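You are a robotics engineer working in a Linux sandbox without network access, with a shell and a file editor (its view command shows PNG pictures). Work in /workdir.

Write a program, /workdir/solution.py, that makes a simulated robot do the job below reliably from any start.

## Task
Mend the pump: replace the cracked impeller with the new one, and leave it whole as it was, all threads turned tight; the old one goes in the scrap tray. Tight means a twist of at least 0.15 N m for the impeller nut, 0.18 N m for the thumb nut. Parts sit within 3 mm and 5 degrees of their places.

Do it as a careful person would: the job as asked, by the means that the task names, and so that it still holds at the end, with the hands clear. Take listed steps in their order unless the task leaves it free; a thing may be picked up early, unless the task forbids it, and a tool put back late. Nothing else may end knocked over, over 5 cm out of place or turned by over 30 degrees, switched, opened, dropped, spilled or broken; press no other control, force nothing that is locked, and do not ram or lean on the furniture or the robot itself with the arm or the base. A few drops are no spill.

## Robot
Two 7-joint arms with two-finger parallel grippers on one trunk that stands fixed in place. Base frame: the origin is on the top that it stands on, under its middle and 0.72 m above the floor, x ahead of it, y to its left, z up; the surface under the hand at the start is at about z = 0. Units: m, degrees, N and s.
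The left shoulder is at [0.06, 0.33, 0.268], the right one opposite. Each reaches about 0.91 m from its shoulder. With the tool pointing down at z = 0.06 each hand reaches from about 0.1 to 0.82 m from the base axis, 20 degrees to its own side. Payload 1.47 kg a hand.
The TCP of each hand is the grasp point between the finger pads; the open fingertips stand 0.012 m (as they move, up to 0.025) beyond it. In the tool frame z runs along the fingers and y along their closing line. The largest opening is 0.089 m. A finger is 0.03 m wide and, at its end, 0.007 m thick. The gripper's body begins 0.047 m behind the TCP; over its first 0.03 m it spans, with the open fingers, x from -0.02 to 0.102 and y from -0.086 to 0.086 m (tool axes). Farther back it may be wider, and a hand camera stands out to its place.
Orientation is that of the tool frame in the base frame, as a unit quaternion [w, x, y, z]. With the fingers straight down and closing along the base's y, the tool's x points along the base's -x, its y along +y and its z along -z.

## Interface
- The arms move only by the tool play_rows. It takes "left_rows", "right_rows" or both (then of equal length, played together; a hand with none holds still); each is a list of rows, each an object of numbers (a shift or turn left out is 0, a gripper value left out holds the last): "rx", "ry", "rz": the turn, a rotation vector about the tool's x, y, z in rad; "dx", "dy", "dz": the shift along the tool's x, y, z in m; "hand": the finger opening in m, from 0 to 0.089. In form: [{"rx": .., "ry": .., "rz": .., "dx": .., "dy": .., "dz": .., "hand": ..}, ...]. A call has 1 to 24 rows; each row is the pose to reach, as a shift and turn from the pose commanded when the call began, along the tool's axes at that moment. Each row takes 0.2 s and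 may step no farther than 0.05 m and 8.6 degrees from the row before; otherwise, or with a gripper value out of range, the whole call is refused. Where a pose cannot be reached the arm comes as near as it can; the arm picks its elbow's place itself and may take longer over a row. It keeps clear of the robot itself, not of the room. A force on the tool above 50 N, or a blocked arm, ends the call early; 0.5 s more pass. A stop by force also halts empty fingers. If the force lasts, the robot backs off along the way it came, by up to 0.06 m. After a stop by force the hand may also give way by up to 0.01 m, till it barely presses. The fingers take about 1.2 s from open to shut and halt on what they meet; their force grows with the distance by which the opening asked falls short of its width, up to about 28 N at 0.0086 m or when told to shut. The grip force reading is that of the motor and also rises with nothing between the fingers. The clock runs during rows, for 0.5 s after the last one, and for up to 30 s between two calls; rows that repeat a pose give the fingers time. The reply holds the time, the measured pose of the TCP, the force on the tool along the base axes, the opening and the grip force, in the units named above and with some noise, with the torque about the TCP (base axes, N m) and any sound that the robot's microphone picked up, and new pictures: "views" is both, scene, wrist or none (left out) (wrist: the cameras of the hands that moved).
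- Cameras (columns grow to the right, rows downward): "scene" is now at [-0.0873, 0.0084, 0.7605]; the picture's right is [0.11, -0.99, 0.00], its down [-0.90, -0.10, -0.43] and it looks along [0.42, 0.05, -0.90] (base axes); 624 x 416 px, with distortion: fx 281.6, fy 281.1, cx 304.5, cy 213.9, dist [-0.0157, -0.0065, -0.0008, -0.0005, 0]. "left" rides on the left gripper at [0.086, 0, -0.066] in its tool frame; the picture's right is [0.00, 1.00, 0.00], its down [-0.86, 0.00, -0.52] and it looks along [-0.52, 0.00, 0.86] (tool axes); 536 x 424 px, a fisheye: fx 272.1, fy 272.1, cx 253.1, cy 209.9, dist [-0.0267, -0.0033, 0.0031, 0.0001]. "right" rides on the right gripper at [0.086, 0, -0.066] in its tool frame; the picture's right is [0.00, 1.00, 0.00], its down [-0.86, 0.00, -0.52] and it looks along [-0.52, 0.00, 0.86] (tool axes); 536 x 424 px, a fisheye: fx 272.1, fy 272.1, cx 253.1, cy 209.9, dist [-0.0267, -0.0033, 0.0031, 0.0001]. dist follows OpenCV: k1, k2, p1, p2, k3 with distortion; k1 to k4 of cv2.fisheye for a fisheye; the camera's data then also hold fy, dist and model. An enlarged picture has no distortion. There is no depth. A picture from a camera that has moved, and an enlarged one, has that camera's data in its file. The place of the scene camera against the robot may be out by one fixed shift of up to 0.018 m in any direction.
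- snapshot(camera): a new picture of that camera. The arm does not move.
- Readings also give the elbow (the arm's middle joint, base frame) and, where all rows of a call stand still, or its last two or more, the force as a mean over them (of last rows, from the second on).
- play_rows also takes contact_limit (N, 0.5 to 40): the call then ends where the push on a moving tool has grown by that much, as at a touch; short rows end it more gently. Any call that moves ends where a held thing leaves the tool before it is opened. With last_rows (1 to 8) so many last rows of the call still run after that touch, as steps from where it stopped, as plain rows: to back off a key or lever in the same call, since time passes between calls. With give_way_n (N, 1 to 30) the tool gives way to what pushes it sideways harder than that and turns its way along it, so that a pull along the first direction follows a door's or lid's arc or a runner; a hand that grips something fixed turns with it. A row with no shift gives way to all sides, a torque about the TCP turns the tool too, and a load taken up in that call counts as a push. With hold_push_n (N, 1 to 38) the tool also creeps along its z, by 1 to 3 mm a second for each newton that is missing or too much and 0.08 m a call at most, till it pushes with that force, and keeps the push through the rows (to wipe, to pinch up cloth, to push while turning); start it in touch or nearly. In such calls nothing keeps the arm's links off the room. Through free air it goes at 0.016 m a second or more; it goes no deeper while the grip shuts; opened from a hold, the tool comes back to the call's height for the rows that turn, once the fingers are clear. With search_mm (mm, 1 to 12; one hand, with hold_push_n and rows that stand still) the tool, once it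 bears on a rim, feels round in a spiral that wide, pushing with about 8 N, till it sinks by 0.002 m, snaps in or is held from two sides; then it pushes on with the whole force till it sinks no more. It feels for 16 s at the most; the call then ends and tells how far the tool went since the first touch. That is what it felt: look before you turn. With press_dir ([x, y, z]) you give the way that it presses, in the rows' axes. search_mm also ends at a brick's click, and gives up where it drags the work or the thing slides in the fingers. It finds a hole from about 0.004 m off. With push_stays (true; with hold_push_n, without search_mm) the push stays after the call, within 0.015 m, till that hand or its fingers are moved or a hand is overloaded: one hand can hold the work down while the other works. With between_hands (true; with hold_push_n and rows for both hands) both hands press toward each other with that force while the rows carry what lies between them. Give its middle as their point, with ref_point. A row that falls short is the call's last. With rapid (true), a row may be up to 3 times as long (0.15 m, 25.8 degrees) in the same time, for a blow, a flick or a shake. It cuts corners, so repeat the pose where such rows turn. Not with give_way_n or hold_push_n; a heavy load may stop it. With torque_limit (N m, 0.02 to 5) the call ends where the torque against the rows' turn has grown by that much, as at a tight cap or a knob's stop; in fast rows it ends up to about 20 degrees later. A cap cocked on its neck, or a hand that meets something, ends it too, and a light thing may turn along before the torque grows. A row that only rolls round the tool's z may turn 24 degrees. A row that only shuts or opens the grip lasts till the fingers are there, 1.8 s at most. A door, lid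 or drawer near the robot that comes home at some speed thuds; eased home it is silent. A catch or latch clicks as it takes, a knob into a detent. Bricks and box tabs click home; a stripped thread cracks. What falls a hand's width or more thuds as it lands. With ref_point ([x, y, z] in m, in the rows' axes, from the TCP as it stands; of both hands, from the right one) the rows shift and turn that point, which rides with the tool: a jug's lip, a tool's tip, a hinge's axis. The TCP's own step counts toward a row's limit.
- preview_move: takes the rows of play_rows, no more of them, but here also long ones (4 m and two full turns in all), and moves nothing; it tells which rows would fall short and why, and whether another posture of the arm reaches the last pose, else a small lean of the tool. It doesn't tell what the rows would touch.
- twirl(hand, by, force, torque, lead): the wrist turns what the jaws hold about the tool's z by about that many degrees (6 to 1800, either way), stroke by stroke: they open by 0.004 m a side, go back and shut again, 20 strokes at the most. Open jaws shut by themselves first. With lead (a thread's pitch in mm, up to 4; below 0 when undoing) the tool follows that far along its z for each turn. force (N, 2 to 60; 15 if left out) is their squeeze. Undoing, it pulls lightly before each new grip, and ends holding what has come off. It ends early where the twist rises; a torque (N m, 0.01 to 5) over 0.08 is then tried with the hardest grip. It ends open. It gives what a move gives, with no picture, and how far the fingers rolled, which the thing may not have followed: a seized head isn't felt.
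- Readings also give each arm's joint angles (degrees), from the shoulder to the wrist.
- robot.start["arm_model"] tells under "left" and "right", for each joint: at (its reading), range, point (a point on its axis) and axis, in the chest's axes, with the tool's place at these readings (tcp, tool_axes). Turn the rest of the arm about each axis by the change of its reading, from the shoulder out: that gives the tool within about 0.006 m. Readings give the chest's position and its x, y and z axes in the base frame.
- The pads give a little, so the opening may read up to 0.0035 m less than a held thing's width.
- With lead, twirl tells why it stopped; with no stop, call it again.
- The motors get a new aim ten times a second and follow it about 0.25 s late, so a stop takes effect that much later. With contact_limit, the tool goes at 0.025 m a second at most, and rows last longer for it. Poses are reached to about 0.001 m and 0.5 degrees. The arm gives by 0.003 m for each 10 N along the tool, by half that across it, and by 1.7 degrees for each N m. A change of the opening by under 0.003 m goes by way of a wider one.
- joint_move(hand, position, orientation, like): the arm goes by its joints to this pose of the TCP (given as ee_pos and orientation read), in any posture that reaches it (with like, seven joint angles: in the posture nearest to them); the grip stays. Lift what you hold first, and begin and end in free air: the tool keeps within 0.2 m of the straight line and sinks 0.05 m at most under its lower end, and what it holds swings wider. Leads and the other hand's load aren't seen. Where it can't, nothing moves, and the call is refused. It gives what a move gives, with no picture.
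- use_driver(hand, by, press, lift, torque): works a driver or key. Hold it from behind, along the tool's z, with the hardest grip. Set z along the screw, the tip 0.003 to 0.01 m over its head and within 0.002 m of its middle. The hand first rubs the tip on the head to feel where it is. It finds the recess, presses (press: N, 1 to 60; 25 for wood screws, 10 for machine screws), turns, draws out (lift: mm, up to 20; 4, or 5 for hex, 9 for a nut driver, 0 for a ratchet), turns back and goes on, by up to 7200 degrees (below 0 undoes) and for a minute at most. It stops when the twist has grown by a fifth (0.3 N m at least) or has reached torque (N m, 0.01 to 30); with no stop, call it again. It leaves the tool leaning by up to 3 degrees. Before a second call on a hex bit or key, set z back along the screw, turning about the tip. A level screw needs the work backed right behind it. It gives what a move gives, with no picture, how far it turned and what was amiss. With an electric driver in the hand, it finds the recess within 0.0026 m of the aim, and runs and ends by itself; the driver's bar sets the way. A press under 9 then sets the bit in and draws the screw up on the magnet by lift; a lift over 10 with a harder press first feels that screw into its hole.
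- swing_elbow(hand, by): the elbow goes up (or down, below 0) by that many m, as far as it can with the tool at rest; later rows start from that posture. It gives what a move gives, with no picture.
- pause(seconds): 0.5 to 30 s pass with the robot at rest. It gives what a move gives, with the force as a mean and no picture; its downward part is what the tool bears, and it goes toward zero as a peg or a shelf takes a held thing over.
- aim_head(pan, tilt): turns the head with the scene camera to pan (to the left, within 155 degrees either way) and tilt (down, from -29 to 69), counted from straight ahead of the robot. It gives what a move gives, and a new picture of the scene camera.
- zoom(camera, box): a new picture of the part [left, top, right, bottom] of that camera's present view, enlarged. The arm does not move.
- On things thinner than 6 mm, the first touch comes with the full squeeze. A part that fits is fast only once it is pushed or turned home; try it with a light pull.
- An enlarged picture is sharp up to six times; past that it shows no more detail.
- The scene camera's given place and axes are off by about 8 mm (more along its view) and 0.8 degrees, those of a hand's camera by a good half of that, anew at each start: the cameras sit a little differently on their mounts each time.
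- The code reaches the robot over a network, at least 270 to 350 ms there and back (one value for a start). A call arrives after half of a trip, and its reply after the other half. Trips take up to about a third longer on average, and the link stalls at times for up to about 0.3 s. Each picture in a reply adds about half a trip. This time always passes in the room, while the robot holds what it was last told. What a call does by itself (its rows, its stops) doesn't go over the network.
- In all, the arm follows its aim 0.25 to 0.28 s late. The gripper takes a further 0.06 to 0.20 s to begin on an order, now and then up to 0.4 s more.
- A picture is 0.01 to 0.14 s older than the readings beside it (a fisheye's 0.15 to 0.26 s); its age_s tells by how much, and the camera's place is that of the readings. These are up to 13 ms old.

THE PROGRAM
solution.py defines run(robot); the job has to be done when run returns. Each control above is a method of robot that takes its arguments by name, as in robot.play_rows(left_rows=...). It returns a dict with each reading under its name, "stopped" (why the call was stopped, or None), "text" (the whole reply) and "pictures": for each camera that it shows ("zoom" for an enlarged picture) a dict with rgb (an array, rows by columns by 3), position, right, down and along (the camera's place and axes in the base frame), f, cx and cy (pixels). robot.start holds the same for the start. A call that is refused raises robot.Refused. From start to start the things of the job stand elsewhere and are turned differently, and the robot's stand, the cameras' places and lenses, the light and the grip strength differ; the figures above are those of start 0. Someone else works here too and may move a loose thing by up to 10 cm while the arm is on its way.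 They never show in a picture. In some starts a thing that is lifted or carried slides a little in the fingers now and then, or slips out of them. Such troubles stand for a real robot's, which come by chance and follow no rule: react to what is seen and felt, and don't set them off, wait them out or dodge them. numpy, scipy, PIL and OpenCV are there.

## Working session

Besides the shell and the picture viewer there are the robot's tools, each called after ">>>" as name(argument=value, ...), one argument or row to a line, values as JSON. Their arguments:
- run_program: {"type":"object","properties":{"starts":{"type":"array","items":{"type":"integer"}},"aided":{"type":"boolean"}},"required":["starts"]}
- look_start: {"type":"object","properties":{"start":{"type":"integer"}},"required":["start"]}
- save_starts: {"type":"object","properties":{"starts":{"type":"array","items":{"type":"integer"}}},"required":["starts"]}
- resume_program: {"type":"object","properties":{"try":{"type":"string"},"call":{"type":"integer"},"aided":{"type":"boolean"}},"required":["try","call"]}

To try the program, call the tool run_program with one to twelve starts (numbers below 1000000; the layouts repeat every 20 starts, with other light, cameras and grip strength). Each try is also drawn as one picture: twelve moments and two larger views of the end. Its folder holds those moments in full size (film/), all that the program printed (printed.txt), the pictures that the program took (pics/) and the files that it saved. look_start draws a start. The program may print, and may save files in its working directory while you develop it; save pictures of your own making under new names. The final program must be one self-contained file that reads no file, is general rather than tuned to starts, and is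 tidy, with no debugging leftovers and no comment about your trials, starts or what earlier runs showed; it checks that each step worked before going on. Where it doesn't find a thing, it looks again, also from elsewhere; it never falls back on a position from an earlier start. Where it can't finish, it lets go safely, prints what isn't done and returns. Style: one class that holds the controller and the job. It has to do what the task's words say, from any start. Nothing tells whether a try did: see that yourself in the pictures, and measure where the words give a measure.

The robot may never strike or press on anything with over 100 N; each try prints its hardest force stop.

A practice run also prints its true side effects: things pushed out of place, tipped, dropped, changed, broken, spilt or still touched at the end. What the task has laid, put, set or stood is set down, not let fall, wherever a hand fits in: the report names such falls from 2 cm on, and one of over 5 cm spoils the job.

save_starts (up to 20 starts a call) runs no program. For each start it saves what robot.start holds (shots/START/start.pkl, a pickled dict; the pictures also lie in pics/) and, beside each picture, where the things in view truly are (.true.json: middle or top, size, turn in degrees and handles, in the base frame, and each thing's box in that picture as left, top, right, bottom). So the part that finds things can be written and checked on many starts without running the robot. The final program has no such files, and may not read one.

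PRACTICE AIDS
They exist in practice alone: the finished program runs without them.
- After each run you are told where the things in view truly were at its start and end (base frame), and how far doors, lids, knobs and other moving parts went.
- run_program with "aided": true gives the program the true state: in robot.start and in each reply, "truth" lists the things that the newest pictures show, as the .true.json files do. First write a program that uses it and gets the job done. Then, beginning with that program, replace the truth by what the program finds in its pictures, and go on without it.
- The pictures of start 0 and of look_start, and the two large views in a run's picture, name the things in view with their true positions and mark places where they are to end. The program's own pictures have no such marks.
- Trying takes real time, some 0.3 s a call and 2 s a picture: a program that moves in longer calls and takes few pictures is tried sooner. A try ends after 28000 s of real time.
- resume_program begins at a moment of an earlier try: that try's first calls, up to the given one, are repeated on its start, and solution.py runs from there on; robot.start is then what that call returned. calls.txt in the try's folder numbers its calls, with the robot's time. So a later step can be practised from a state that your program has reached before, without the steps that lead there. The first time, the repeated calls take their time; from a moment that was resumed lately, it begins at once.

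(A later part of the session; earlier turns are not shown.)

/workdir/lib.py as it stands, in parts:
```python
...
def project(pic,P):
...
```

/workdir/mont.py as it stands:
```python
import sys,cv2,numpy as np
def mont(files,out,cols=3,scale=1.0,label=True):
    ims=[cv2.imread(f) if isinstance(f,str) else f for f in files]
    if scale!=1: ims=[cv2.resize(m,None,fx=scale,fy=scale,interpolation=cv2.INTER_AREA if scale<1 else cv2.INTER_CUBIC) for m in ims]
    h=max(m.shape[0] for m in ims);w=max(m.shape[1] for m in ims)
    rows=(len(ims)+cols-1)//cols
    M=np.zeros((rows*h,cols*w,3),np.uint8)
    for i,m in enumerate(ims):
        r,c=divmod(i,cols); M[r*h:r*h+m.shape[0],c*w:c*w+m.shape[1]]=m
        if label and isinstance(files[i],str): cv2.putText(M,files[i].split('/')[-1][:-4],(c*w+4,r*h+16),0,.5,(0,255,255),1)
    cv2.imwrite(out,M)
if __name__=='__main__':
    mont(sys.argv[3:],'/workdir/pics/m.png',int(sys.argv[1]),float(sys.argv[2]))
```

>>> run_program(
  starts=[0,4,6,9,10,13,14,15,16,17,18,19],
  aided=true,
)

```text
start 0: the program ran to its end; ended at 73 s after 53 calls; force stops 0; side effects: none; picture: runs/013_start0/film.png
truly, at the start (base frame, m): new impeller middle [0.121, -0.054, 0.015], turned 145.0 degrees; impeller guard middle [0.17, 0.113, 0.117], turned -135.0 degrees; impeller nut middle [0.17, 0.113, 0.12], turned -135.0 degrees; thumb nut middle [0.214, 0.158, 0.149], turned -135.0 degrees; thumb nut middle [0.125, 0.069, 0.149], turned -135.0 degrees; cracked impeller middle [0.168, 0.111, 0.095], turned -135.0 degrees; pump scrap top [0.449, 0.371, 0.004], turned -135.0 degrees; leaflet middle [0.497, 0.053, 0.133], turned -139.0 degrees; scrap tray middle [0.449, 0.371, 0.015], turned -135.0 degrees
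truly, at the end (base frame, m): new impeller middle [0.121, -0.054, 0.015], turned 145.0 degrees; impeller guard middle [0.17, 0.113, 0.117], turned -135.0 degrees; impeller nut middle [0.17, 0.113, 0.12], turned -135.0 degrees; thumb nut middle [0.214, 0.158, 0.149], turned -135.0 degrees; thumb nut middle [0.125, 0.069, 0.149], turned -135.0 degrees; cracked impeller middle [0.168, 0.111, 0.095], turned -135.0 degrees; pump scrap top [0.449, 0.371, 0.004], turned -135.0 degrees; leaflet middle [0.497, 0.053, 0.133], turned -139.0 degrees

start 4: the program ran to its end; ended at 70 s after 53 calls; force stops 0; side effects: none; picture: runs/013_start4/film.png
truly, at the start (base frame, m): new impeller middle [0.19, -0.071, 0.015], turned -165.0 degrees; impeller guard middle [0.24, 0.184, 0.117], turned -135.0 degrees; impeller nut middle [0.24, 0.184, 0.12], turned -135.0 degrees; thumb nut middle [0.285, 0.228, 0.149], turned -135.0 degrees; thumb nut middle [0.196, 0.139, 0.149], turned -135.0 degrees; cracked impeller middle [0.239, 0.182, 0.095], turned -135.0 degrees; pump scrap top [0.52, 0.442, 0.004], turned -135.0 degrees; scrap tray middle [0.52, 0.442, 0.015], turned -135.0 degrees; leaflet middle [0.591, 0.145, 0.133], turned -137.0 degrees
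truly, at the end (base frame, m): new impeller middle [0.19, -0.071, 0.015], turned -165.0 degrees; impeller guard middle [0.24, 0.184, 0.117], turned -135.0 degrees; impeller nut middle [0.24, 0.184, 0.12], turned -135.0 degrees; thumb nut middle [0.285, 0.228, 0.149], turned -135.0 degrees; thumb nut middle [0.196, 0.139, 0.149], turned -135.0 degrees; cracked impeller middle [0.239, 0.182, 0.095], turned -135.0 degrees; pump scrap top [0.52, 0.442, 0.004], turned -135.0 degrees

start 6: the program ran to its end; ended at 68 s after 53 calls; force stops 0; side effects: none; picture: runs/013_start6/film.png
truly, at the start (base frame, m): new impeller middle [0.069, 0.087, 0.015], turned -98.0 degrees; impeller guard middle [0.24, 0.113, 0.117], turned -135.0 degrees; impeller nut middle [0.24, 0.113, 0.12], turned -135.0 degrees; thumb nut middle [0.285, 0.158, 0.149], turned -135.0 degrees; thumb nut middle [0.196, 0.069, 0.149], turned -135.0 degrees; cracked impeller middle [0.239, 0.111, 0.095], turned -135.0 degrees; pump scrap top [0.52, 0.371, 0.004], turned -135.0 degrees; scrap tray middle [0.52, 0.371, 0.015], turned -135.0 degrees
truly, at the end (base frame, m): new impeller middle [0.069, 0.087, 0.015], turned -98.0 degrees; impeller guard middle [0.24, 0.113, 0.117], turned -135.0 degrees; impeller nut middle [0.24, 0.113, 0.12], turned -135.0 degrees; thumb nut middle [0.285, 0.158, 0.149], turned -135.0 degrees; thumb nut middle [0.196, 0.069, 0.149], turned -135.0 degrees; cracked impeller middle [0.239, 0.111, 0.095], turned -135.0 degrees; pump scrap top [0.52, 0.371, 0.004], turned -135.0 degrees

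start 9: the program ran to its end; ended at 72 s after 53 calls; force stops 0; side effects: none; picture: runs/013_start9/film.png
truly, at the start (base frame, m): new impeller middle [0.107, 0.09, 0.015], turned -131.0 degrees; impeller guard middle [0.24, 0.184, 0.117], turned -135.0 degrees; impeller nut middle [0.24, 0.184, 0.12], turned -135.0 degrees; thumb nut middle [0.285, 0.228, 0.149], turned -135.0 degrees; thumb nut middle [0.196, 0.139, 0.149], turned -135.0 degrees; cracked impeller middle [0.239, 0.182, 0.095], turned -135.0 degrees; pump scrap top [0.52, 0.442, 0.004], turned -135.0 degrees; leaflet middle [0.553, 0.093, 0.133], turned -134.0 degrees
truly, at the end (base frame, m): new impeller middle [0.107, 0.09, 0.015], turned -131.0 degrees; impeller guard middle [0.24, 0.184, 0.117], turned -135.0 degrees; impeller nut middle [0.24, 0.184, 0.12], turned -135.0 degrees; thumb nut middle [0.285, 0.228, 0.149], turned -135.0 degrees; thumb nut middle [0.196, 0.139, 0.149], turned -135.0 degrees; cracked impeller middle [0.239, 0.182, 0.095], turned -135.0 degrees; pump scrap top [0.52, 0.442, 0.004], turned -135.0 degrees

start 10: the program ran to its end; ended at 69 s after 53 calls; force stops 0; side effects: none; picture: runs/013_start10/film.png
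truly, at the start (base frame, m): new impeller middle [0.214, -0.057, 0.015], turned -42.0 degrees; impeller guard middle [0.24, 0.2, 0.117], turned -90.0 degrees; impeller nut middle [0.24, 0.2, 0.12], turned -90.0 degrees; thumb nut middle [0.24, 0.263, 0.149], turned -90.0 degrees; thumb nut middle [0.24, 0.137, 0.149], turned -90.0 degrees; cracked impeller middle [0.24, 0.197, 0.095], turned -90.0 degrees; pump scrap top [0.255, 0.58, 0.004], turned -90.0 degrees; leaflet middle [0.502, 0.398, 0.133], turned -78.0 degrees; scrap tray middle [0.255, 0.58, 0.015], turned -90.0 degrees
truly, at the end (base frame, m): new impeller middle [0.214, -0.057, 0.015], turned -42.0 degrees; impeller guard middle [0.24, 0.2, 0.117], turned -90.0 degrees; impeller nut middle [0.24, 0.2, 0.12], turned -90.0 degrees; thumb nut middle [0.24, 0.263, 0.149], turned -90.0 degrees; thumb nut middle [0.24, 0.137, 0.149], turned -90.0 degrees; cracked impeller middle [0.24, 0.197, 0.095], turned -90.0 degrees; pump scrap top [0.255, 0.58, 0.004], turned -90.0 degrees

start 13: the program ran to its end; ended at 73 s after 53 calls; force stops 0; side effects: none; picture: runs/013_start13/film.png
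truly, at the start (base frame, m): new impeller middle [0.177, -0.036, 0.015], turned -21.0 degrees; impeller guard middle [0.19, 0.15, 0.117], turned -90.0 degrees; impeller nut middle [0.19, 0.15, 0.12], turned -90.0 degrees; thumb nut middle [0.19, 0.213, 0.149], turned -90.0 degrees; thumb nut middle [0.19, 0.087, 0.149], turned -90.0 degrees; cracked impeller middle [0.19, 0.147, 0.095], turned -90.0 degrees; pump scrap top [0.205, 0.53, 0.004], turned -90.0 degrees; leaflet middle [0.47, 0.455, 0.133], turned -75.0 degrees; scrap tray middle [0.205, 0.53, 0.015], turned -90.0 degrees
truly, at the end (base frame, m): new impeller middle [0.177, -0.036, 0.015], turned -21.0 degrees; impeller guard middle [0.19, 0.15, 0.117], turned -90.0 degrees; impeller nut middle [0.19, 0.15, 0.12], turned -90.0 degrees; thumb nut middle [0.19, 0.213, 0.149], turned -90.0 degrees; thumb nut middle [0.19, 0.087, 0.149], turned -90.0 degrees; cracked impeller middle [0.19, 0.147, 0.095], turned -90.0 degrees; pump scrap top [0.205, 0.53, 0.004], turned -90.0 degrees

start 14: the program ran to its end; ended at 72 s after 51 calls; force stops 0; side effects: none; picture: runs/013_start14/film.png
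truly, at the start (base frame, m): new impeller middle [0.023, -0.112, 0.015], turned -54.0 degrees; impeller guard middle [0.17, 0.042, 0.117], turned -135.0 degrees; impeller nut middle [0.17, 0.042, 0.12], turned -135.0 degrees; thumb nut middle [0.214, 0.087, 0.149], turned -135.0 degrees; thumb nut middle [0.125, -0.002, 0.149], turned -135.0 degrees; cracked impeller middle [0.168, 0.041, 0.095], turned -135.0 degrees; pump scrap top [0.449, 0.301, 0.004], turned -135.0 degrees; leaflet middle [0.616, 0.093, 0.133], turned -141.0 degrees; scrap tray middle [0.449, 0.301, 0.015], turned -135.0 degrees
truly, at the end (base frame, m): new impeller middle [0.023, -0.112, 0.015], turned -54.0 degrees; impeller guard middle [0.17, 0.042, 0.117], turned -135.0 degrees; impeller nut middle [0.17, 0.042, 0.12], turned -135.0 degrees; thumb nut middle [0.214, 0.087, 0.149], turned -135.0 degrees; thumb nut middle [0.125, -0.002, 0.149], turned -135.0 degrees; cracked impeller middle [0.168, 0.041, 0.095], turned -135.0 degrees; pump scrap top [0.449, 0.301, 0.004], turned -135.0 degrees

start 15: the program ran to its end; ended at 69 s after 53 calls; force stops 0; side effects: none; picture: runs/013_start15/film.png
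truly, at the start (base frame, m): new impeller middle [0.121, -0.04, 0.015], turned 117.0 degrees; impeller guard middle [0.219, -0.205, 0.117], turned 135.0 degrees; impeller nut middle [0.219, -0.205, 0.12], turned 135.0 degrees; thumb nut middle [0.264, -0.25, 0.149], turned 135.0 degrees; thumb nut middle [0.175, -0.161, 0.149], turned 135.0 degrees; cracked impeller middle [0.217, -0.203, 0.095], turned 135.0 degrees; pump scrap top [0.477, -0.484, 0.004], turned 135.0 degrees; leaflet middle [0.223, -0.627, 0.133], turned 131.0 degrees
truly, at the end (base frame, m): new impeller middle [0.121, -0.04, 0.015], turned 117.0 degrees; impeller guard middle [0.219, -0.205, 0.117], turned 135.0 degrees; impeller nut middle [0.219, -0.205, 0.12], turned 135.0 degrees; thumb nut middle [0.264, -0.25, 0.149], turned 135.0 degrees; thumb nut middle [0.175, -0.161, 0.149], turned 135.0 degrees; cracked impeller middle [0.217, -0.203, 0.095], turned 135.0 degrees; pump scrap top [0.477, -0.484, 0.004], turned 135.0 degrees

start 16: the program ran to its end; ended at 68 s after 53 calls; force stops 0; side effects: none; picture: runs/013_start16/film.png
truly, at the start (base frame, m): new impeller middle [0.27, 0.284, 0.015], turned 9.0 degrees; impeller guard middle [0.17, 0.113, 0.117], turned -135.0 degrees; impeller nut middle [0.17, 0.113, 0.12], turned -135.0 degrees; thumb nut middle [0.214, 0.158, 0.149], turned -135.0 degrees; thumb nut middle [0.125, 0.069, 0.149], turned -135.0 degrees; cracked impeller middle [0.168, 0.111, 0.095], turned -135.0 degrees; pump scrap top [0.449, 0.371, 0.004], turned -135.0 degrees; leaflet middle [0.488, 0.09, 0.133], turned -148.0 degrees; scrap tray middle [0.449, 0.371, 0.015], turned -135.0 degrees
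truly, at the end (base frame, m): new impeller middle [0.27, 0.284, 0.015], turned 9.0 degrees; impeller guard middle [0.17, 0.113, 0.117], turned -135.0 degrees; impeller nut middle [0.17, 0.113, 0.12], turned -135.0 degrees; thumb nut middle [0.214, 0.158, 0.149], turned -135.0 degrees; thumb nut middle [0.125, 0.069, 0.149], turned -135.0 degrees; cracked impeller middle [0.168, 0.111, 0.095], turned -135.0 degrees; pump scrap top [0.449, 0.371, 0.004], turned -135.0 degrees; scrap tray middle [0.449, 0.371, 0.015], turned -135.0 degrees; leaflet middle [0.488, 0.09, 0.133], turned -148.0 degrees

start 17: the program ran to its end; ended at 74 s after 53 calls; force stops 0; side effects: none; picture: runs/013_start17/film.png
truly, at the start (base frame, m): new impeller middle [0.11, -0.111, 0.015], turned 57.0 degrees; impeller guard middle [0.134, 0.078, 0.117], turned -135.0 degrees; impeller nut middle [0.134, 0.078, 0.12], turned -135.0 degrees; thumb nut middle [0.179, 0.122, 0.149], turned -135.0 degrees; thumb nut middle [0.09, 0.033, 0.149], turned -135.0 degrees; cracked impeller middle [0.133, 0.076, 0.095], turned -135.0 degrees; pump scrap top [0.414, 0.336, 0.004], turned -135.0 degrees; leaflet middle [0.572, 0.17, 0.133], turned -143.0 degrees; scrap tray middle [0.414, 0.336, 0.015], turned -135.0 degrees
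truly, at the end (base frame, m): new impeller middle [0.11, -0.111, 0.015], turned 57.0 degrees; impeller guard middle [0.134, 0.078, 0.117], turned -135.0 degrees; impeller nut middle [0.134, 0.078, 0.12], turned -135.0 degrees; thumb nut middle [0.179, 0.122, 0.149], turned -135.0 degrees; thumb nut middle [0.09, 0.033, 0.149], turned -135.0 degrees; cracked impeller middle [0.133, 0.076, 0.095], turned -135.0 degrees; pump scrap top [0.414, 0.336, 0.004], turned -135.0 degrees

start 18: the program ran to its end; ended at 68 s after 53 calls; force stops 0; side effects: none; picture: runs/013_start18/film.png
truly, at the start (base frame, m): new impeller middle [0.105, -0.037, 0.015], turned -141.0 degrees; impeller guard middle [0.17, 0.113, 0.117], turned -135.0 degrees; impeller nut middle [0.17, 0.113, 0.12], turned -135.0 degrees; thumb nut middle [0.214, 0.158, 0.149], turned -135.0 degrees; thumb nut middle [0.125, 0.069, 0.149], turned -135.0 degrees; cracked impeller middle [0.168, 0.111, 0.095], turned -135.0 degrees; pump scrap top [0.449, 0.371, 0.004], turned -135.0 degrees; scrap tray middle [0.449, 0.371, 0.015], turned -135.0 degrees; leaflet middle [0.518, 0.034, 0.133], turned -140.0 degrees
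truly, at the end (base frame, m): new impeller middle [0.105, -0.037, 0.015], turned -141.0 degrees; impeller guard middle [0.17, 0.113, 0.117], turned -135.0 degrees; impeller nut middle [0.17, 0.113, 0.12], turned -135.0 degrees; thumb nut middle [0.214, 0.158, 0.149], turned -135.0 degrees; thumb nut middle [0.125, 0.069, 0.149], turned -135.0 degrees; cracked impeller middle [0.168, 0.111, 0.095], turned -135.0 degrees; pump scrap top [0.449, 0.371, 0.004], turned -135.0 degrees; leaflet middle [0.518, 0.034, 0.133], turned -140.0 degrees

start 19: the program ran to its end; ended at 70 s after 53 calls; force stops 0; side effects: none; picture: runs/013_start19/film.png
truly, at the start (base frame, m): new impeller middle [0.229, -0.014, 0.015], turned -152.0 degrees; impeller guard middle [0.24, 0.2, 0.117], turned -90.0 degrees; impeller nut middle [0.24, 0.2, 0.12], turned -90.0 degrees; thumb nut middle [0.24, 0.263, 0.149], turned -90.0 degrees; thumb nut middle [0.24, 0.137, 0.149], turned -90.0 degrees; cracked impeller middle [0.24, 0.197, 0.095], turned -90.0 degrees; pump scrap top [0.255, 0.58, 0.004], turned -90.0 degrees; leaflet middle [0.503, 0.447, 0.133], turned -110.0 degrees; scrap tray middle [0.255, 0.58, 0.015], turned -90.0 degrees
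truly, at the end (base frame, m): new impeller middle [0.229, -0.014, 0.015], turned -152.0 degrees; impeller guard middle [0.24, 0.2, 0.117], turned -90.0 degrees; impeller nut middle [0.24, 0.2, 0.12], turned -90.0 degrees; thumb nut middle [0.24, 0.263, 0.149], turned -90.0 degrees; thumb nut middle [0.24, 0.137, 0.149], turned -90.0 degrees; cracked impeller middle [0.24, 0.197, 0.095], turned -90.0 degrees; pump scrap top [0.255, 0.58, 0.004], turned -90.0 degrees
```

```bash
cd /workdir && for i in 0 4 6 9 10 13 14 15 16 17 18 19; do echo "== $i"; grep -h "REFUSED\|preview\|out of reach\|stopped= [^N]" runs/013_start$i/log.txt | sed 's/t=[0-9.]* preview_move {} stopped= None//; s/(1 is at the shoulder)//; s/hand would fall short//' | grep -v "would reach\|all rows\|none'" | cut -c1-150; done; grep preview runs/013_start0/log.txt | head -1;  grep ERR runs/013_start0/log.txt | tr '\n' ' ' | tr -s ' '; grep -A2 "^park" runs/013_start0/log.txt | cut -c1-60,130-330; ls runs/013_start17/pics/*.png | xargs -n1 basename | tr '\n' ' '
```

```text
== 0
[29]  ['every row is in reach']
[30]  ['every row is in reach']
[38]  ['every row is in reach']
[39]  ['every row is in reach']
[52]  ['every row is in reach']
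[53]  ['every row is in reach']
== 4
[29]  ['every row is in reach']
[30]  ['every row is in reach']
[38]  ['every row is in reach']
[39]  ['every row is in reach']
[52]  ['every row is in reach']
[53]  ['every row is in reach']
== 6
[29]  ['every row is in reach']
[30]  ['every row is in reach']
[38]  ['every row is in reach']
[39]  ['every row is in reach']
[52]  ["right : row 10, 11, 12, 13, 14 (row 10: the arm would meet the robot's body; short by 0.0 m and 9.0 degrees; another posture of the arm reache
[53]  ["right : row 10, 11, 12, 13, 14 (row 10: the arm would meet the robot's body; short by 0.0 m and 9.0 degrees; another posture of the arm reache
== 9
[29]  ['every row is in reach']
[30]  ['every row is in reach']
[38]  ['every row is in reach']
[39]  ['every row is in reach']
[52]  ['every row is in reach']
[53]  ['every row is in reach']
== 10
[29]  ['every row is in reach']
[30]  ['every row is in reach']
[38]  ['every row is in reach']
[39]  ['every row is in reach']
[52]  ['every row is in reach']
[53]  ['every row is in reach']
== 13
[29]  ['right : row 7, 8, 9, 10, 11, 12, 13, 14, 15, 16, 17, 18 (row 7: the arm would meet the other arm; short by 0.0 m and 12.0 degrees; another pos
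[30]  ['every row is in reach']
[38]  ['every row is in reach']
[39]  ['every row is in reach']
[52]  ['every row is in reach']
[53]  ['every row is in reach']
== 14
REFUSED joint_move it found no way there; nothing moved
[26]  ['every row is in reach']
[27]  ['every row is in reach']
[35]  ['every row is in reach']
[36]  ['every row is in reach']
[49]  ['every row is in reach']
[50]  ["right : row 7, 8, 9, 10, 11, 12, 13, 14 (row 7: the arm would meet the robot's body; short by 0.001 m and 4.0 degrees; another posture of the 
== 15
[29]  ['every row is in reach']
[30]  ['every row is in reach']
[38]  ['every row is in reach']
[39]  ['every row is in reach']
[52]  ['every row is in reach']
[53]  ['every row is in reach']
== 16
[29]  ['every row is in reach']
[30]  ['every row is in reach']
[38]  ['every row is in reach']
[39]  ['every row is in reach']
[52]  ['every row is in reach']
[53]  ['every row is in reach']
== 17
[29]  ['every row is in reach']
[30]  ['every row is in reach']
[38]  ['every row is in reach']
[39]  ['every row is in reach']
[52]  ['every row is in reach']
[53]  ["right : row 10, 11, 12, 13, 14 (row 10: the arm would meet the robot's body; short by 0.0 m and 6.0 degrees; another posture of the arm reache
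== 18
[29]  ['every row is in reach']
[30]  ['every row is in reach']
[38]  ['every row is in reach']
[39]  ['every row is in reach']
[52]  ["right : row 10, 11, 12, 13, 14 (row 10: the arm would meet the robot's body; short by 0.001 m and 8.0 degrees; another posture of the arm reac
[53]  ["right : row 10, 11, 12, 13, 14 (row 10: the arm would meet the robot's body; short by 0.001 m and 7.0 degrees; another posture of the arm reac
== 19
[29]  ['every row is in reach']
[30]  ['every row is in reach']
[38]  ['every row is in reach']
[39]  ['every row is in reach']
[52]  ['every row is in reach']
[53]  ['every row is in reach']
[29] t=46.0 preview_move {} stopped= None ['every row is in reach']
ERR [ 0.4 -0.1 0.5] ERR [0.5 0.1 0.4] ERR [ 0.2 0.1 -0.1] ERR [0.4 0.1 0.1] ERR [ 0.5523 0.2523 -0.2 ] ERR [ 0.3523 -0.1477 0.3 ] ERR [-0.5477 0.6523 -0.1 ] ERR [ 0.3523 -0.7477 -0.6 ] ERR [-0.8477 -0.1477 0.8 ] ERR [ 0.5523 0.4523 -0.6 ] ERR [ 0.0477 -0.0523 -0.3 ] ERR [1.3477 0.7477 1. ] ERR [-1.3523 -0.5523 0. ] ERR [ 0.8477 -0.1523 0. ] ERR [ 0.0477 -0.0523 -0.3 ] ERR [0.2477 0.1477 0.2 ] park left [ 108.119     0.     -109.0893   10.        0.    
[2] t=5.5 joint_move {'hand': 'left', 'position': [0.34241730.6679697803364292, -0.243364296442433, 0.6638398155806038, -0.23217857572198994], 'like': [108.11898265363362, 0.0, -109.08925721271441, 10.0, 0.0, 80.0, -140.7]} stopped= None []
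      left [0.342  0.3351 0.9878] yaw -89.1 z [0.9999 0.01390.1, -75.5, 10.0, -1.2, 80.0, -140.5]
park right [ 121.0551    0.      -69.6236   10.        0.   
[3] t=8.9 joint_move {'hand': 'right', 'position': [0.236010 [0.4386489129740623, 0.002900752240063086, 0.7070386348982439, 0.5546846721736081], 'like': [121.05508872811569, 0.0, -69.62361237495452, 10.0, 0.0, 80.0, -128.1]} stopped= None []
      right [ 0.2362 -0.1089  0.9876] yaw 141.5 z [0.6226 0., 0.5, -18.0, 9.2, 2.3, 80.2, -128.4]
000_left.png 000_right.png 000_scene.png 001_scene.png 005_scene.png 006_scene.png 007_scene.png 008_scene.png 010_right.png 011_scene.png 013_zoom.png 014_zoom.png 015_right.png 018_zoom.png 019_zoom.png 021_zoom.png 022_zoom.png 023_right.png 026_zoom.png 027_zoom.png 030_zoom.png 032_zoom.png 043_zoom.png 054_zoom.png 058_right.png 059_scene.png 060_zoom.png 
```

```bash
cd /workdir && for i in 0 4 10 13 14 15 17; do echo "== $i"; grep -A2 "^park" runs/013_start$i/log.txt | grep -o "^park.*\] \[\| q \[.*" | tr -s ' ' | sed 's/\.[0-9]*//g' | tr '\n' ' '; echo; done; grep -A2 "^like" runs/013_start17/log.txt | grep -o "^like.*\| q \[.*" | tr -s ' ' | sed 's/\.[0-9]*//g' | paste - -; grep -B1 REFUSED runs/013_start14/log.txt; r=runs/013_start17/pics; r2=runs/013_start15/pics; r3=runs/013_start13/pics; python3 mont.py 4 0.78 $r/001_scene.png $r/005_scene.png $r/006_scene.png $r/007_scene.png $r/008_scene.png $r/011_scene.png $r/058_right.png $r/059_scene.png $r2/005_scene.png $r2/006_scene.png $r2/007_scene.png $r2/058_right.png $r3/005_scene.png $r3/006_scene.png $r3/007_scene.png $r3/010_right.png
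```

```text
== 0
park left [ 108 0 -109 10 0 80 -140 ] [  q [75, -0, -75, 10, -1, 80, -140] park right [ 121 0 -69 10 0 80 -128 ] [  q [67, 0, -18, 9, 2, 80, -128] 
== 4
park left [ 84 0 -109 10 0 80 143 ] [  q [62, 0, -88, 10, 0, 80, 143] park right [ 115 0 -60 10 0 80 -125 ] [  q [47, -0, 6, 10, 1, 79, -125] 
== 10
park left [ 80 0 -101 10 0 80 145 ] [  q [54, 0, -76, 9, 1, 80, 146] park right [ 116 0 -69 10 0 80 -133 ] [  q [39, -0, 7, 10, 0, 80, -133] 
== 13
park left [ 99 0 -118 10 0 80 152 ] [  q [73, 0, -92, 9, -0, 80, 152] park right [ 119 0 -68 10 0 80 -128 ] [  q [68, -0, -14, 11, -2, 79, -127] 
== 14
park left [ 114 0 -99 10 0 80 -143 ] [  q [102, -0, -86, 9, -1, 80, -142] park right [ 118 0 -80 10 0 80 -141 ] [  q [46, 0, -9, 9, 0, 80, -141] 
== 15
park right [ 83 0 -89 10 0 80 -143 ] [  q [42, 0, -50, 9, 1, 80, -144] park left [ 118 0 -73 10 0 80 -134 ] [  q [37, 0, 7, 9, 0, 80, -134] 
== 17
park left [ 118 0 -134 10 0 80 148 ] [  q [57, 0, -75, 9, 2, 80, 148] park right [ 124 0 -79 10 0 80 -134 ] [  q [37, -0, 7, 11, 0, 79, -134] 
like [79 -7 0 88 -0 99 -0]	 q [74, -7, 4, 88, 0, 99, -0]
like [ 79 -12 -0 118 -0 74 34]	 q [76, -12, 2, 118, 0, 74, 34]
like [ 79 -9 -0 128 -0 60 -55]	 q [81, -9, -1, 128, -0, 61, -54]
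like [ 79 -9 -0 128 -0 60 34]	 q [78, -9, 0, 128, 0, 61, 34]
like [ 79 -9 -0 128 -0 60 124]	 q [74, -9, 5, 128, 1, 61, 123]
like [ 75 0 0 119 -0 60 120]	 q [71, 0, 3, 118, 0, 60, 120]
like [ 75 0 0 119 -0 60 -0 ]	 q [67, 0, 7, 118, -0, 60, -0]
like [ 85 -19 -0 139 -0 59 -0]	 q [82, -19, 2, 139, 0, 60, -0]
like [ 85 -19 0 139 -0 59 -49]	 q [84, -19, 1, 139, 0, 59, -50]
like [ 79 -10 0 126 -0 64 34]	 q [75, -10, 4, 126, 0, 64, 34]
like [ 77 -52 -0 158 -0 74 122]	 q [73, -53, 3, 158, 2, 74, 119]
like [  73.5281 -250.3181   -0.      271.8667   -0.0041  158.4446  118.5156]
REFUSED joint_move it found no way there; nothing moved[ WARN:0@0.089] global loadsave.cpp:275 findDecoder imread_('runs/013_start15/pics/058_right.png'): can't open/read file: check file path/integrity
Traceback (most recent call last):
  File "/workdir/mont.py", line 13, in <module>
    mont(sys.argv[3:],'/workdir/pics/m.png',int(sys.argv[1]),float(sys.argv[2]))
    ~~~~^^^^^^^^^^^^^^^^^^^^^^^^^^^^^^^^^^^^^^^^^^^^^^^^^^^^^^^^^^^^^^^^^^^^^^^^
  File "/workdir/mont.py", line 4, in mont
    if scale!=1: ims=[cv2.resize(m,None,fx=scale,fy=scale,interpolation=cv2.INTER_AREA if scale<1 else cv2.INTER_CUBIC) for m in ims]
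                      ~~~~~~~~~~^^^^^^^^^^^^^^^^^^^^^^^^^^^^^^^^^^^^^^^^^^^^^^^^^^^^^^^^^^^^^^^^^^^^^^^^^^^^^^^^^^^^^^^
cv2.error: OpenCV(4.12.0) /io/opencv/modules/imgproc/src/resize.cpp:4208: error: (-215:Assertion failed) !ssize.empty() in function 'resize'
```

View /workdir/pics/m.png

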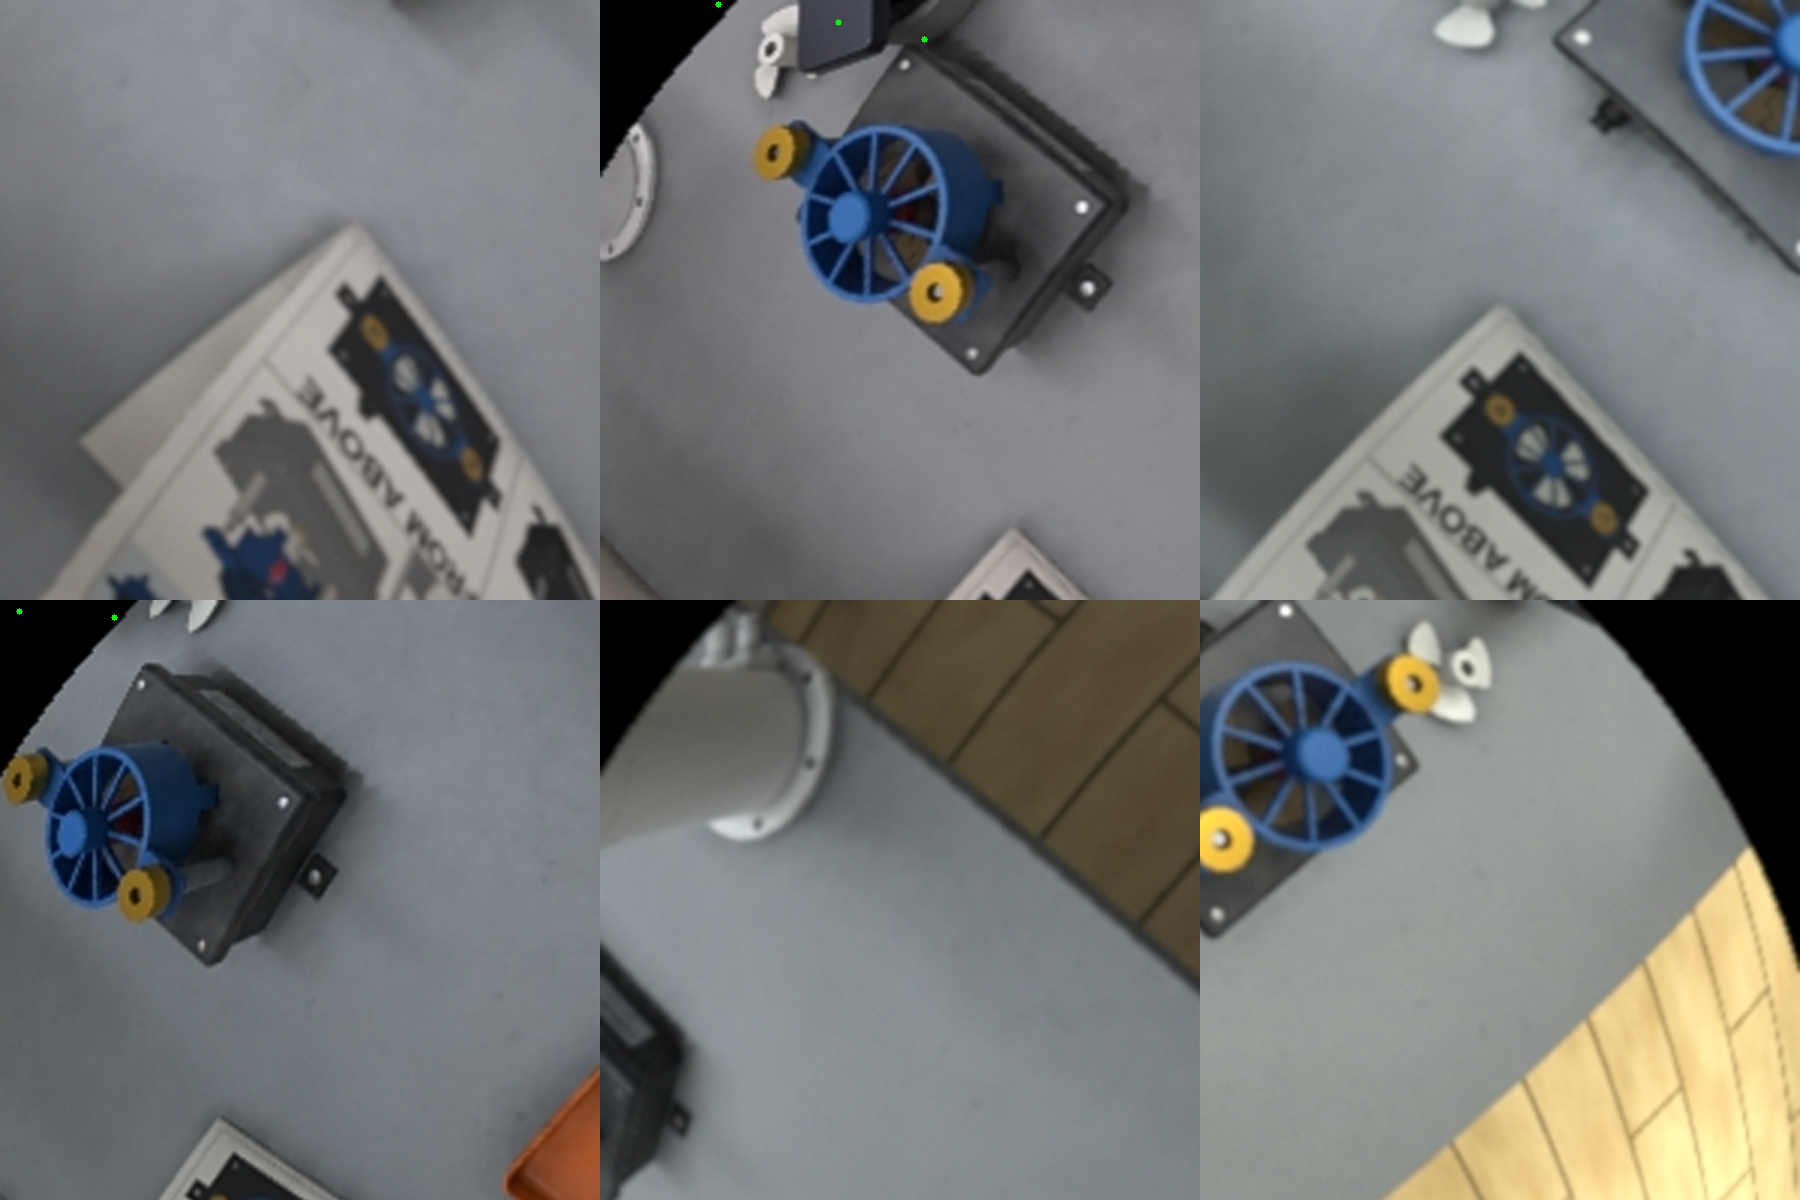

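```bash
cd /workdir && rm pics/m.png; r=runs/013_start17/pics; r2=runs/013_start15/pics; r3=runs/013_start13/pics; python3 mont.py 4 0.7 $r/001_scene.png $r/005_scene.png $r/006_scene.png $r/007_scene.png $r/008_scene.png $r/011_scene.png $r/058_right.png $r/059_scene.png $r2/005_scene.png $r2/006_scene.png $r2/007_scene.png $r2/058_left.png $r3/005_scene.png $r3/006_scene.png $r3/007_scene.png $r3/010_right.png
```

```text
[ WARN:0@0.084] global loadsave.cpp:275 findDecoder imread_('runs/013_start15/pics/058_left.png'): can't open/read file: check file path/integrity
Traceback (most recent call last):
  File "/workdir/mont.py", line 13, in <module>
    mont(sys.argv[3:],'/workdir/pics/m.png',int(sys.argv[1]),float(sys.argv[2]))
    ~~~~^^^^^^^^^^^^^^^^^^^^^^^^^^^^^^^^^^^^^^^^^^^^^^^^^^^^^^^^^^^^^^^^^^^^^^^^
  File "/workdir/mont.py", line 4, in mont
    if scale!=1: ims=[cv2.resize(m,None,fx=scale,fy=scale,interpolation=cv2.INTER_AREA if scale<1 else cv2.INTER_CUBIC) for m in ims]
                      ~~~~~~~~~~^^^^^^^^^^^^^^^^^^^^^^^^^^^^^^^^^^^^^^^^^^^^^^^^^^^^^^^^^^^^^^^^^^^^^^^^^^^^^^^^^^^^^^^
cv2.error: OpenCV(4.12.0) /io/opencv/modules/imgproc/src/resize.cpp:4208: error: (-215:Assertion failed) !ssize.empty() in function 'resize'
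```

View /workdir/pics/m.png

```text
The path /workdir/pics/m.png does not exist. Please provide a valid path.
```

```bash
cd /workdir && r=runs/013_start17/pics; r2=runs/013_start15/pics; r3=runs/013_start13/pics; python3 mont.py 4 0.7 $r/001_scene.png $r/005_scene.png $r/006_scene.png $r/007_scene.png $r/008_scene.png $r/011_scene.png $r/058_right.png $r/059_scene.png $(ls $r2/*scene.png | sed -n 3,5p) $(ls $r2/*left.png | tail -1) $(ls $r3/*scene.png | sed -n 3,5p) $(ls $r3/*right.png | sed -n 2p); cat runs/013_start17/calls.txt | head -12 | tr '\n' ';'
```

```text
1 2.0 s aim_head;2 7.0 s joint_move;3 10.3 s joint_move;4 12.3 s aim_head;5 14.4 s aim_head;6 16.7 s aim_head;7 19.0 s aim_head;8 22.8 s joint_move;9 23.1 s snapshot;10 25.4 s aim_head;11 28.1 s joint_move;12 28.6 s zoom;
```

View /workdir/pics/m.png

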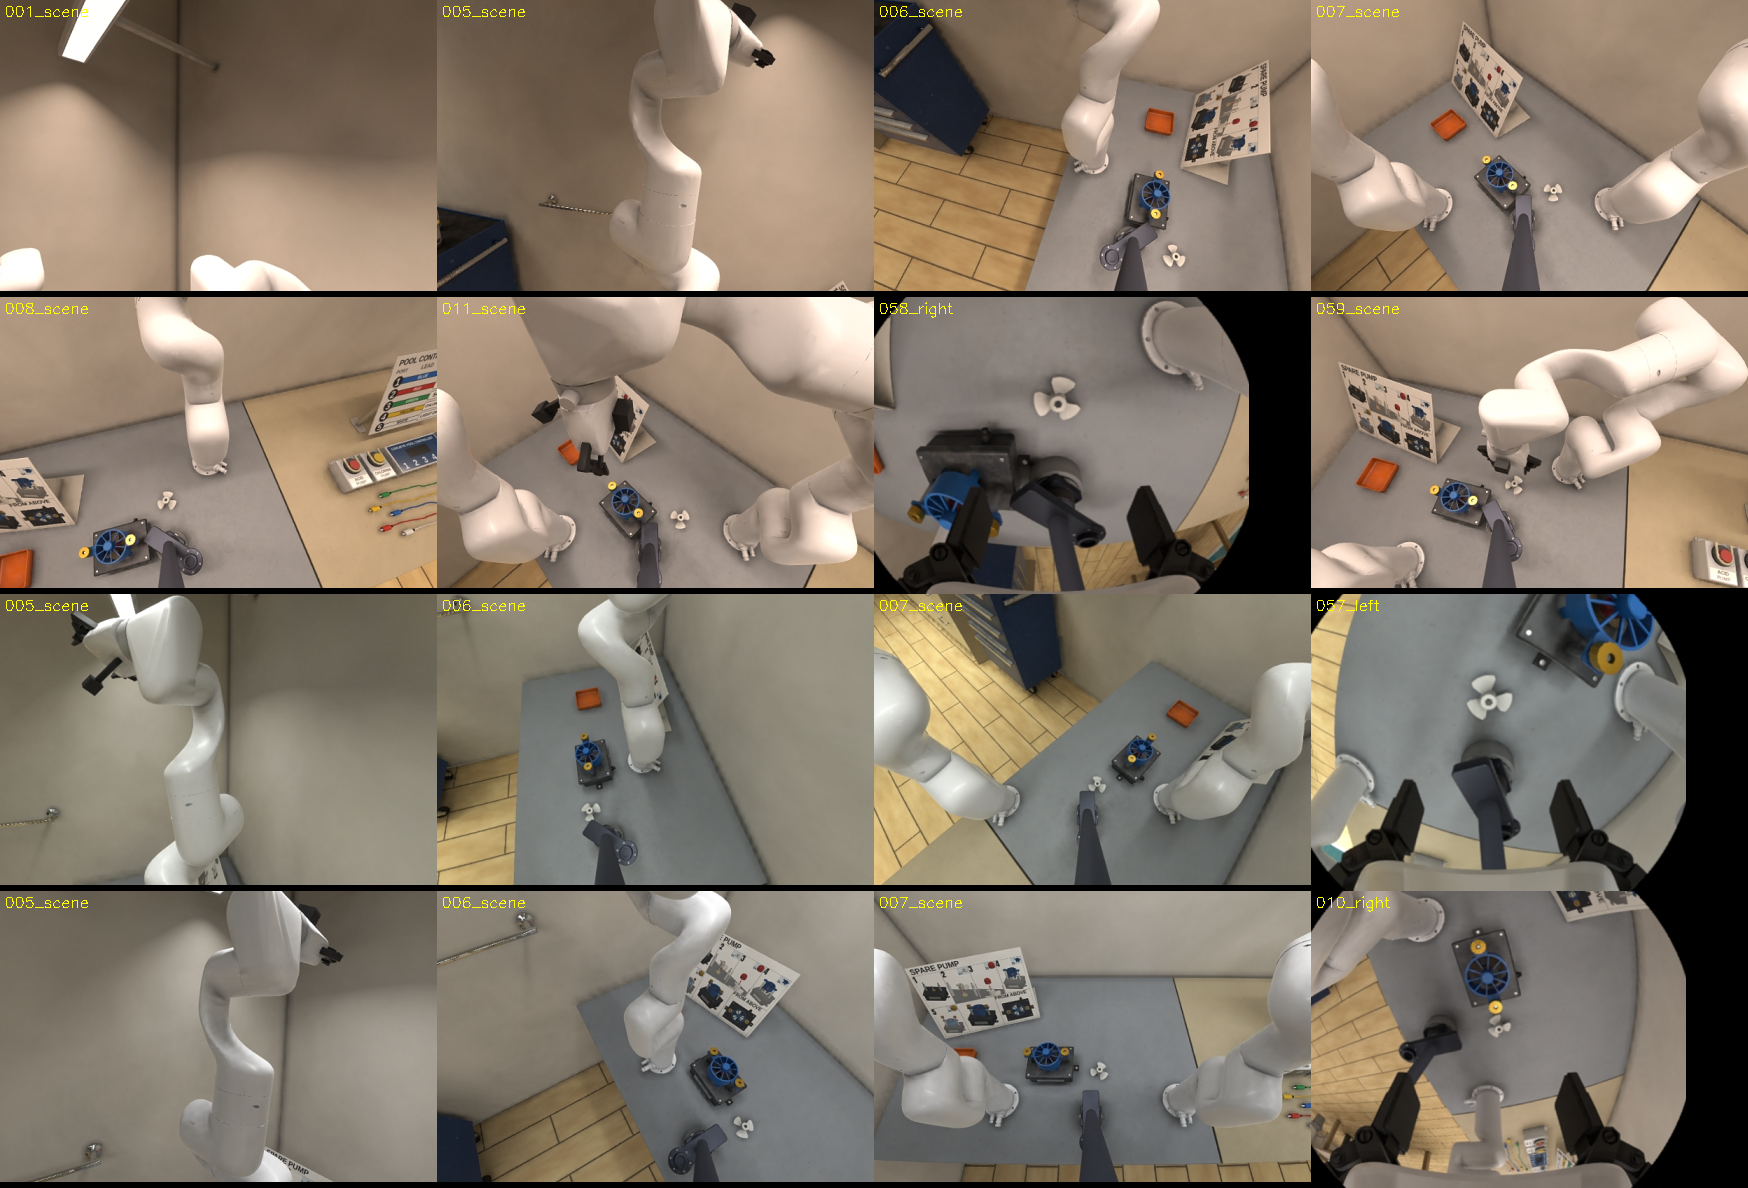

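```bash
cd /workdir
python3 - <<'E'
from lib import *
from mont import mont
ims=[]
for i in (0,4,6,9,10,13,14,15,16,17,18,19):
    L=pickle.load(open(f'runs/013_start{i}/log.pkl','rb')); p=L[0]['pictures']['scene']
    S=pickle.load(open(f'shots/{i}/start.pkl','rb'))
    T={t['name']:t for l in L for t in l['st']['truth']}
    c=np.array(T['impeller guard']['centre']); a=np.radians(T['impeller guard']['yaw']); u=-np.array([np.cos(a),np.sin(a),0]); n=np.array([u[1],-u[0],0])
    im=p['rgb'][:,:,::-1].copy()
    for z in(1.0,1.1,1.2,1.3):
        P=np.array([[*(c+n*.5+u*t)[:2],z] for t in np.linspace(-.3,.6,10)]); P=P[(P-p['position'])@p['along']>.3]
        if len(P): cv2.polylines(im,[project(p,P).astype(np.int32)],False,(0,255,0),1)
    ims.append(cv2.resize(im[:260],None,fx=.55,fy=.55))
mont(ims,'pics/a.png',4)
ims=[]
for i in (17,15,18,6):
    L=pickle.load(open(f'runs/013_start{i}/log.pkl','rb')); p=[v for l in L for k,v in l['pictures'].items() if k in('left','right')][-1]
    im=cv2.resize(p['rgb'][:,:,::-1],None,fx=2,fy=2); im=np.clip(im*1.6,0,255).astype(np.uint8)
    for z,col in((.14,(0,255,0)),(.18,(0,0,255))):
        cv2.polylines(im,[(2*project(p,[[.06,.02,z],[.06,-.02,z],[-.06,-.02,z],[-.06,.02,z]])).astype(np.int32)],True,col,1)
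    cv2.polylines(im,[(2*project(p,[[0,0,z] for z in np.linspace(0,.3,7)])).astype(np.int32)],False,(0,255,255),1)
    u=(project(p,[0,0,.1])[0]*2).astype(int); ims.append(im[u[1]-170:u[1]+230,u[0]-171:u[0]+172])
mont(ims,'pics/b.png',4); mont([cv2.imread('pics/a.png'),cv2.imread('pics/b.png')],'pics/m.png',1)
E
```

```text
(no output)
```

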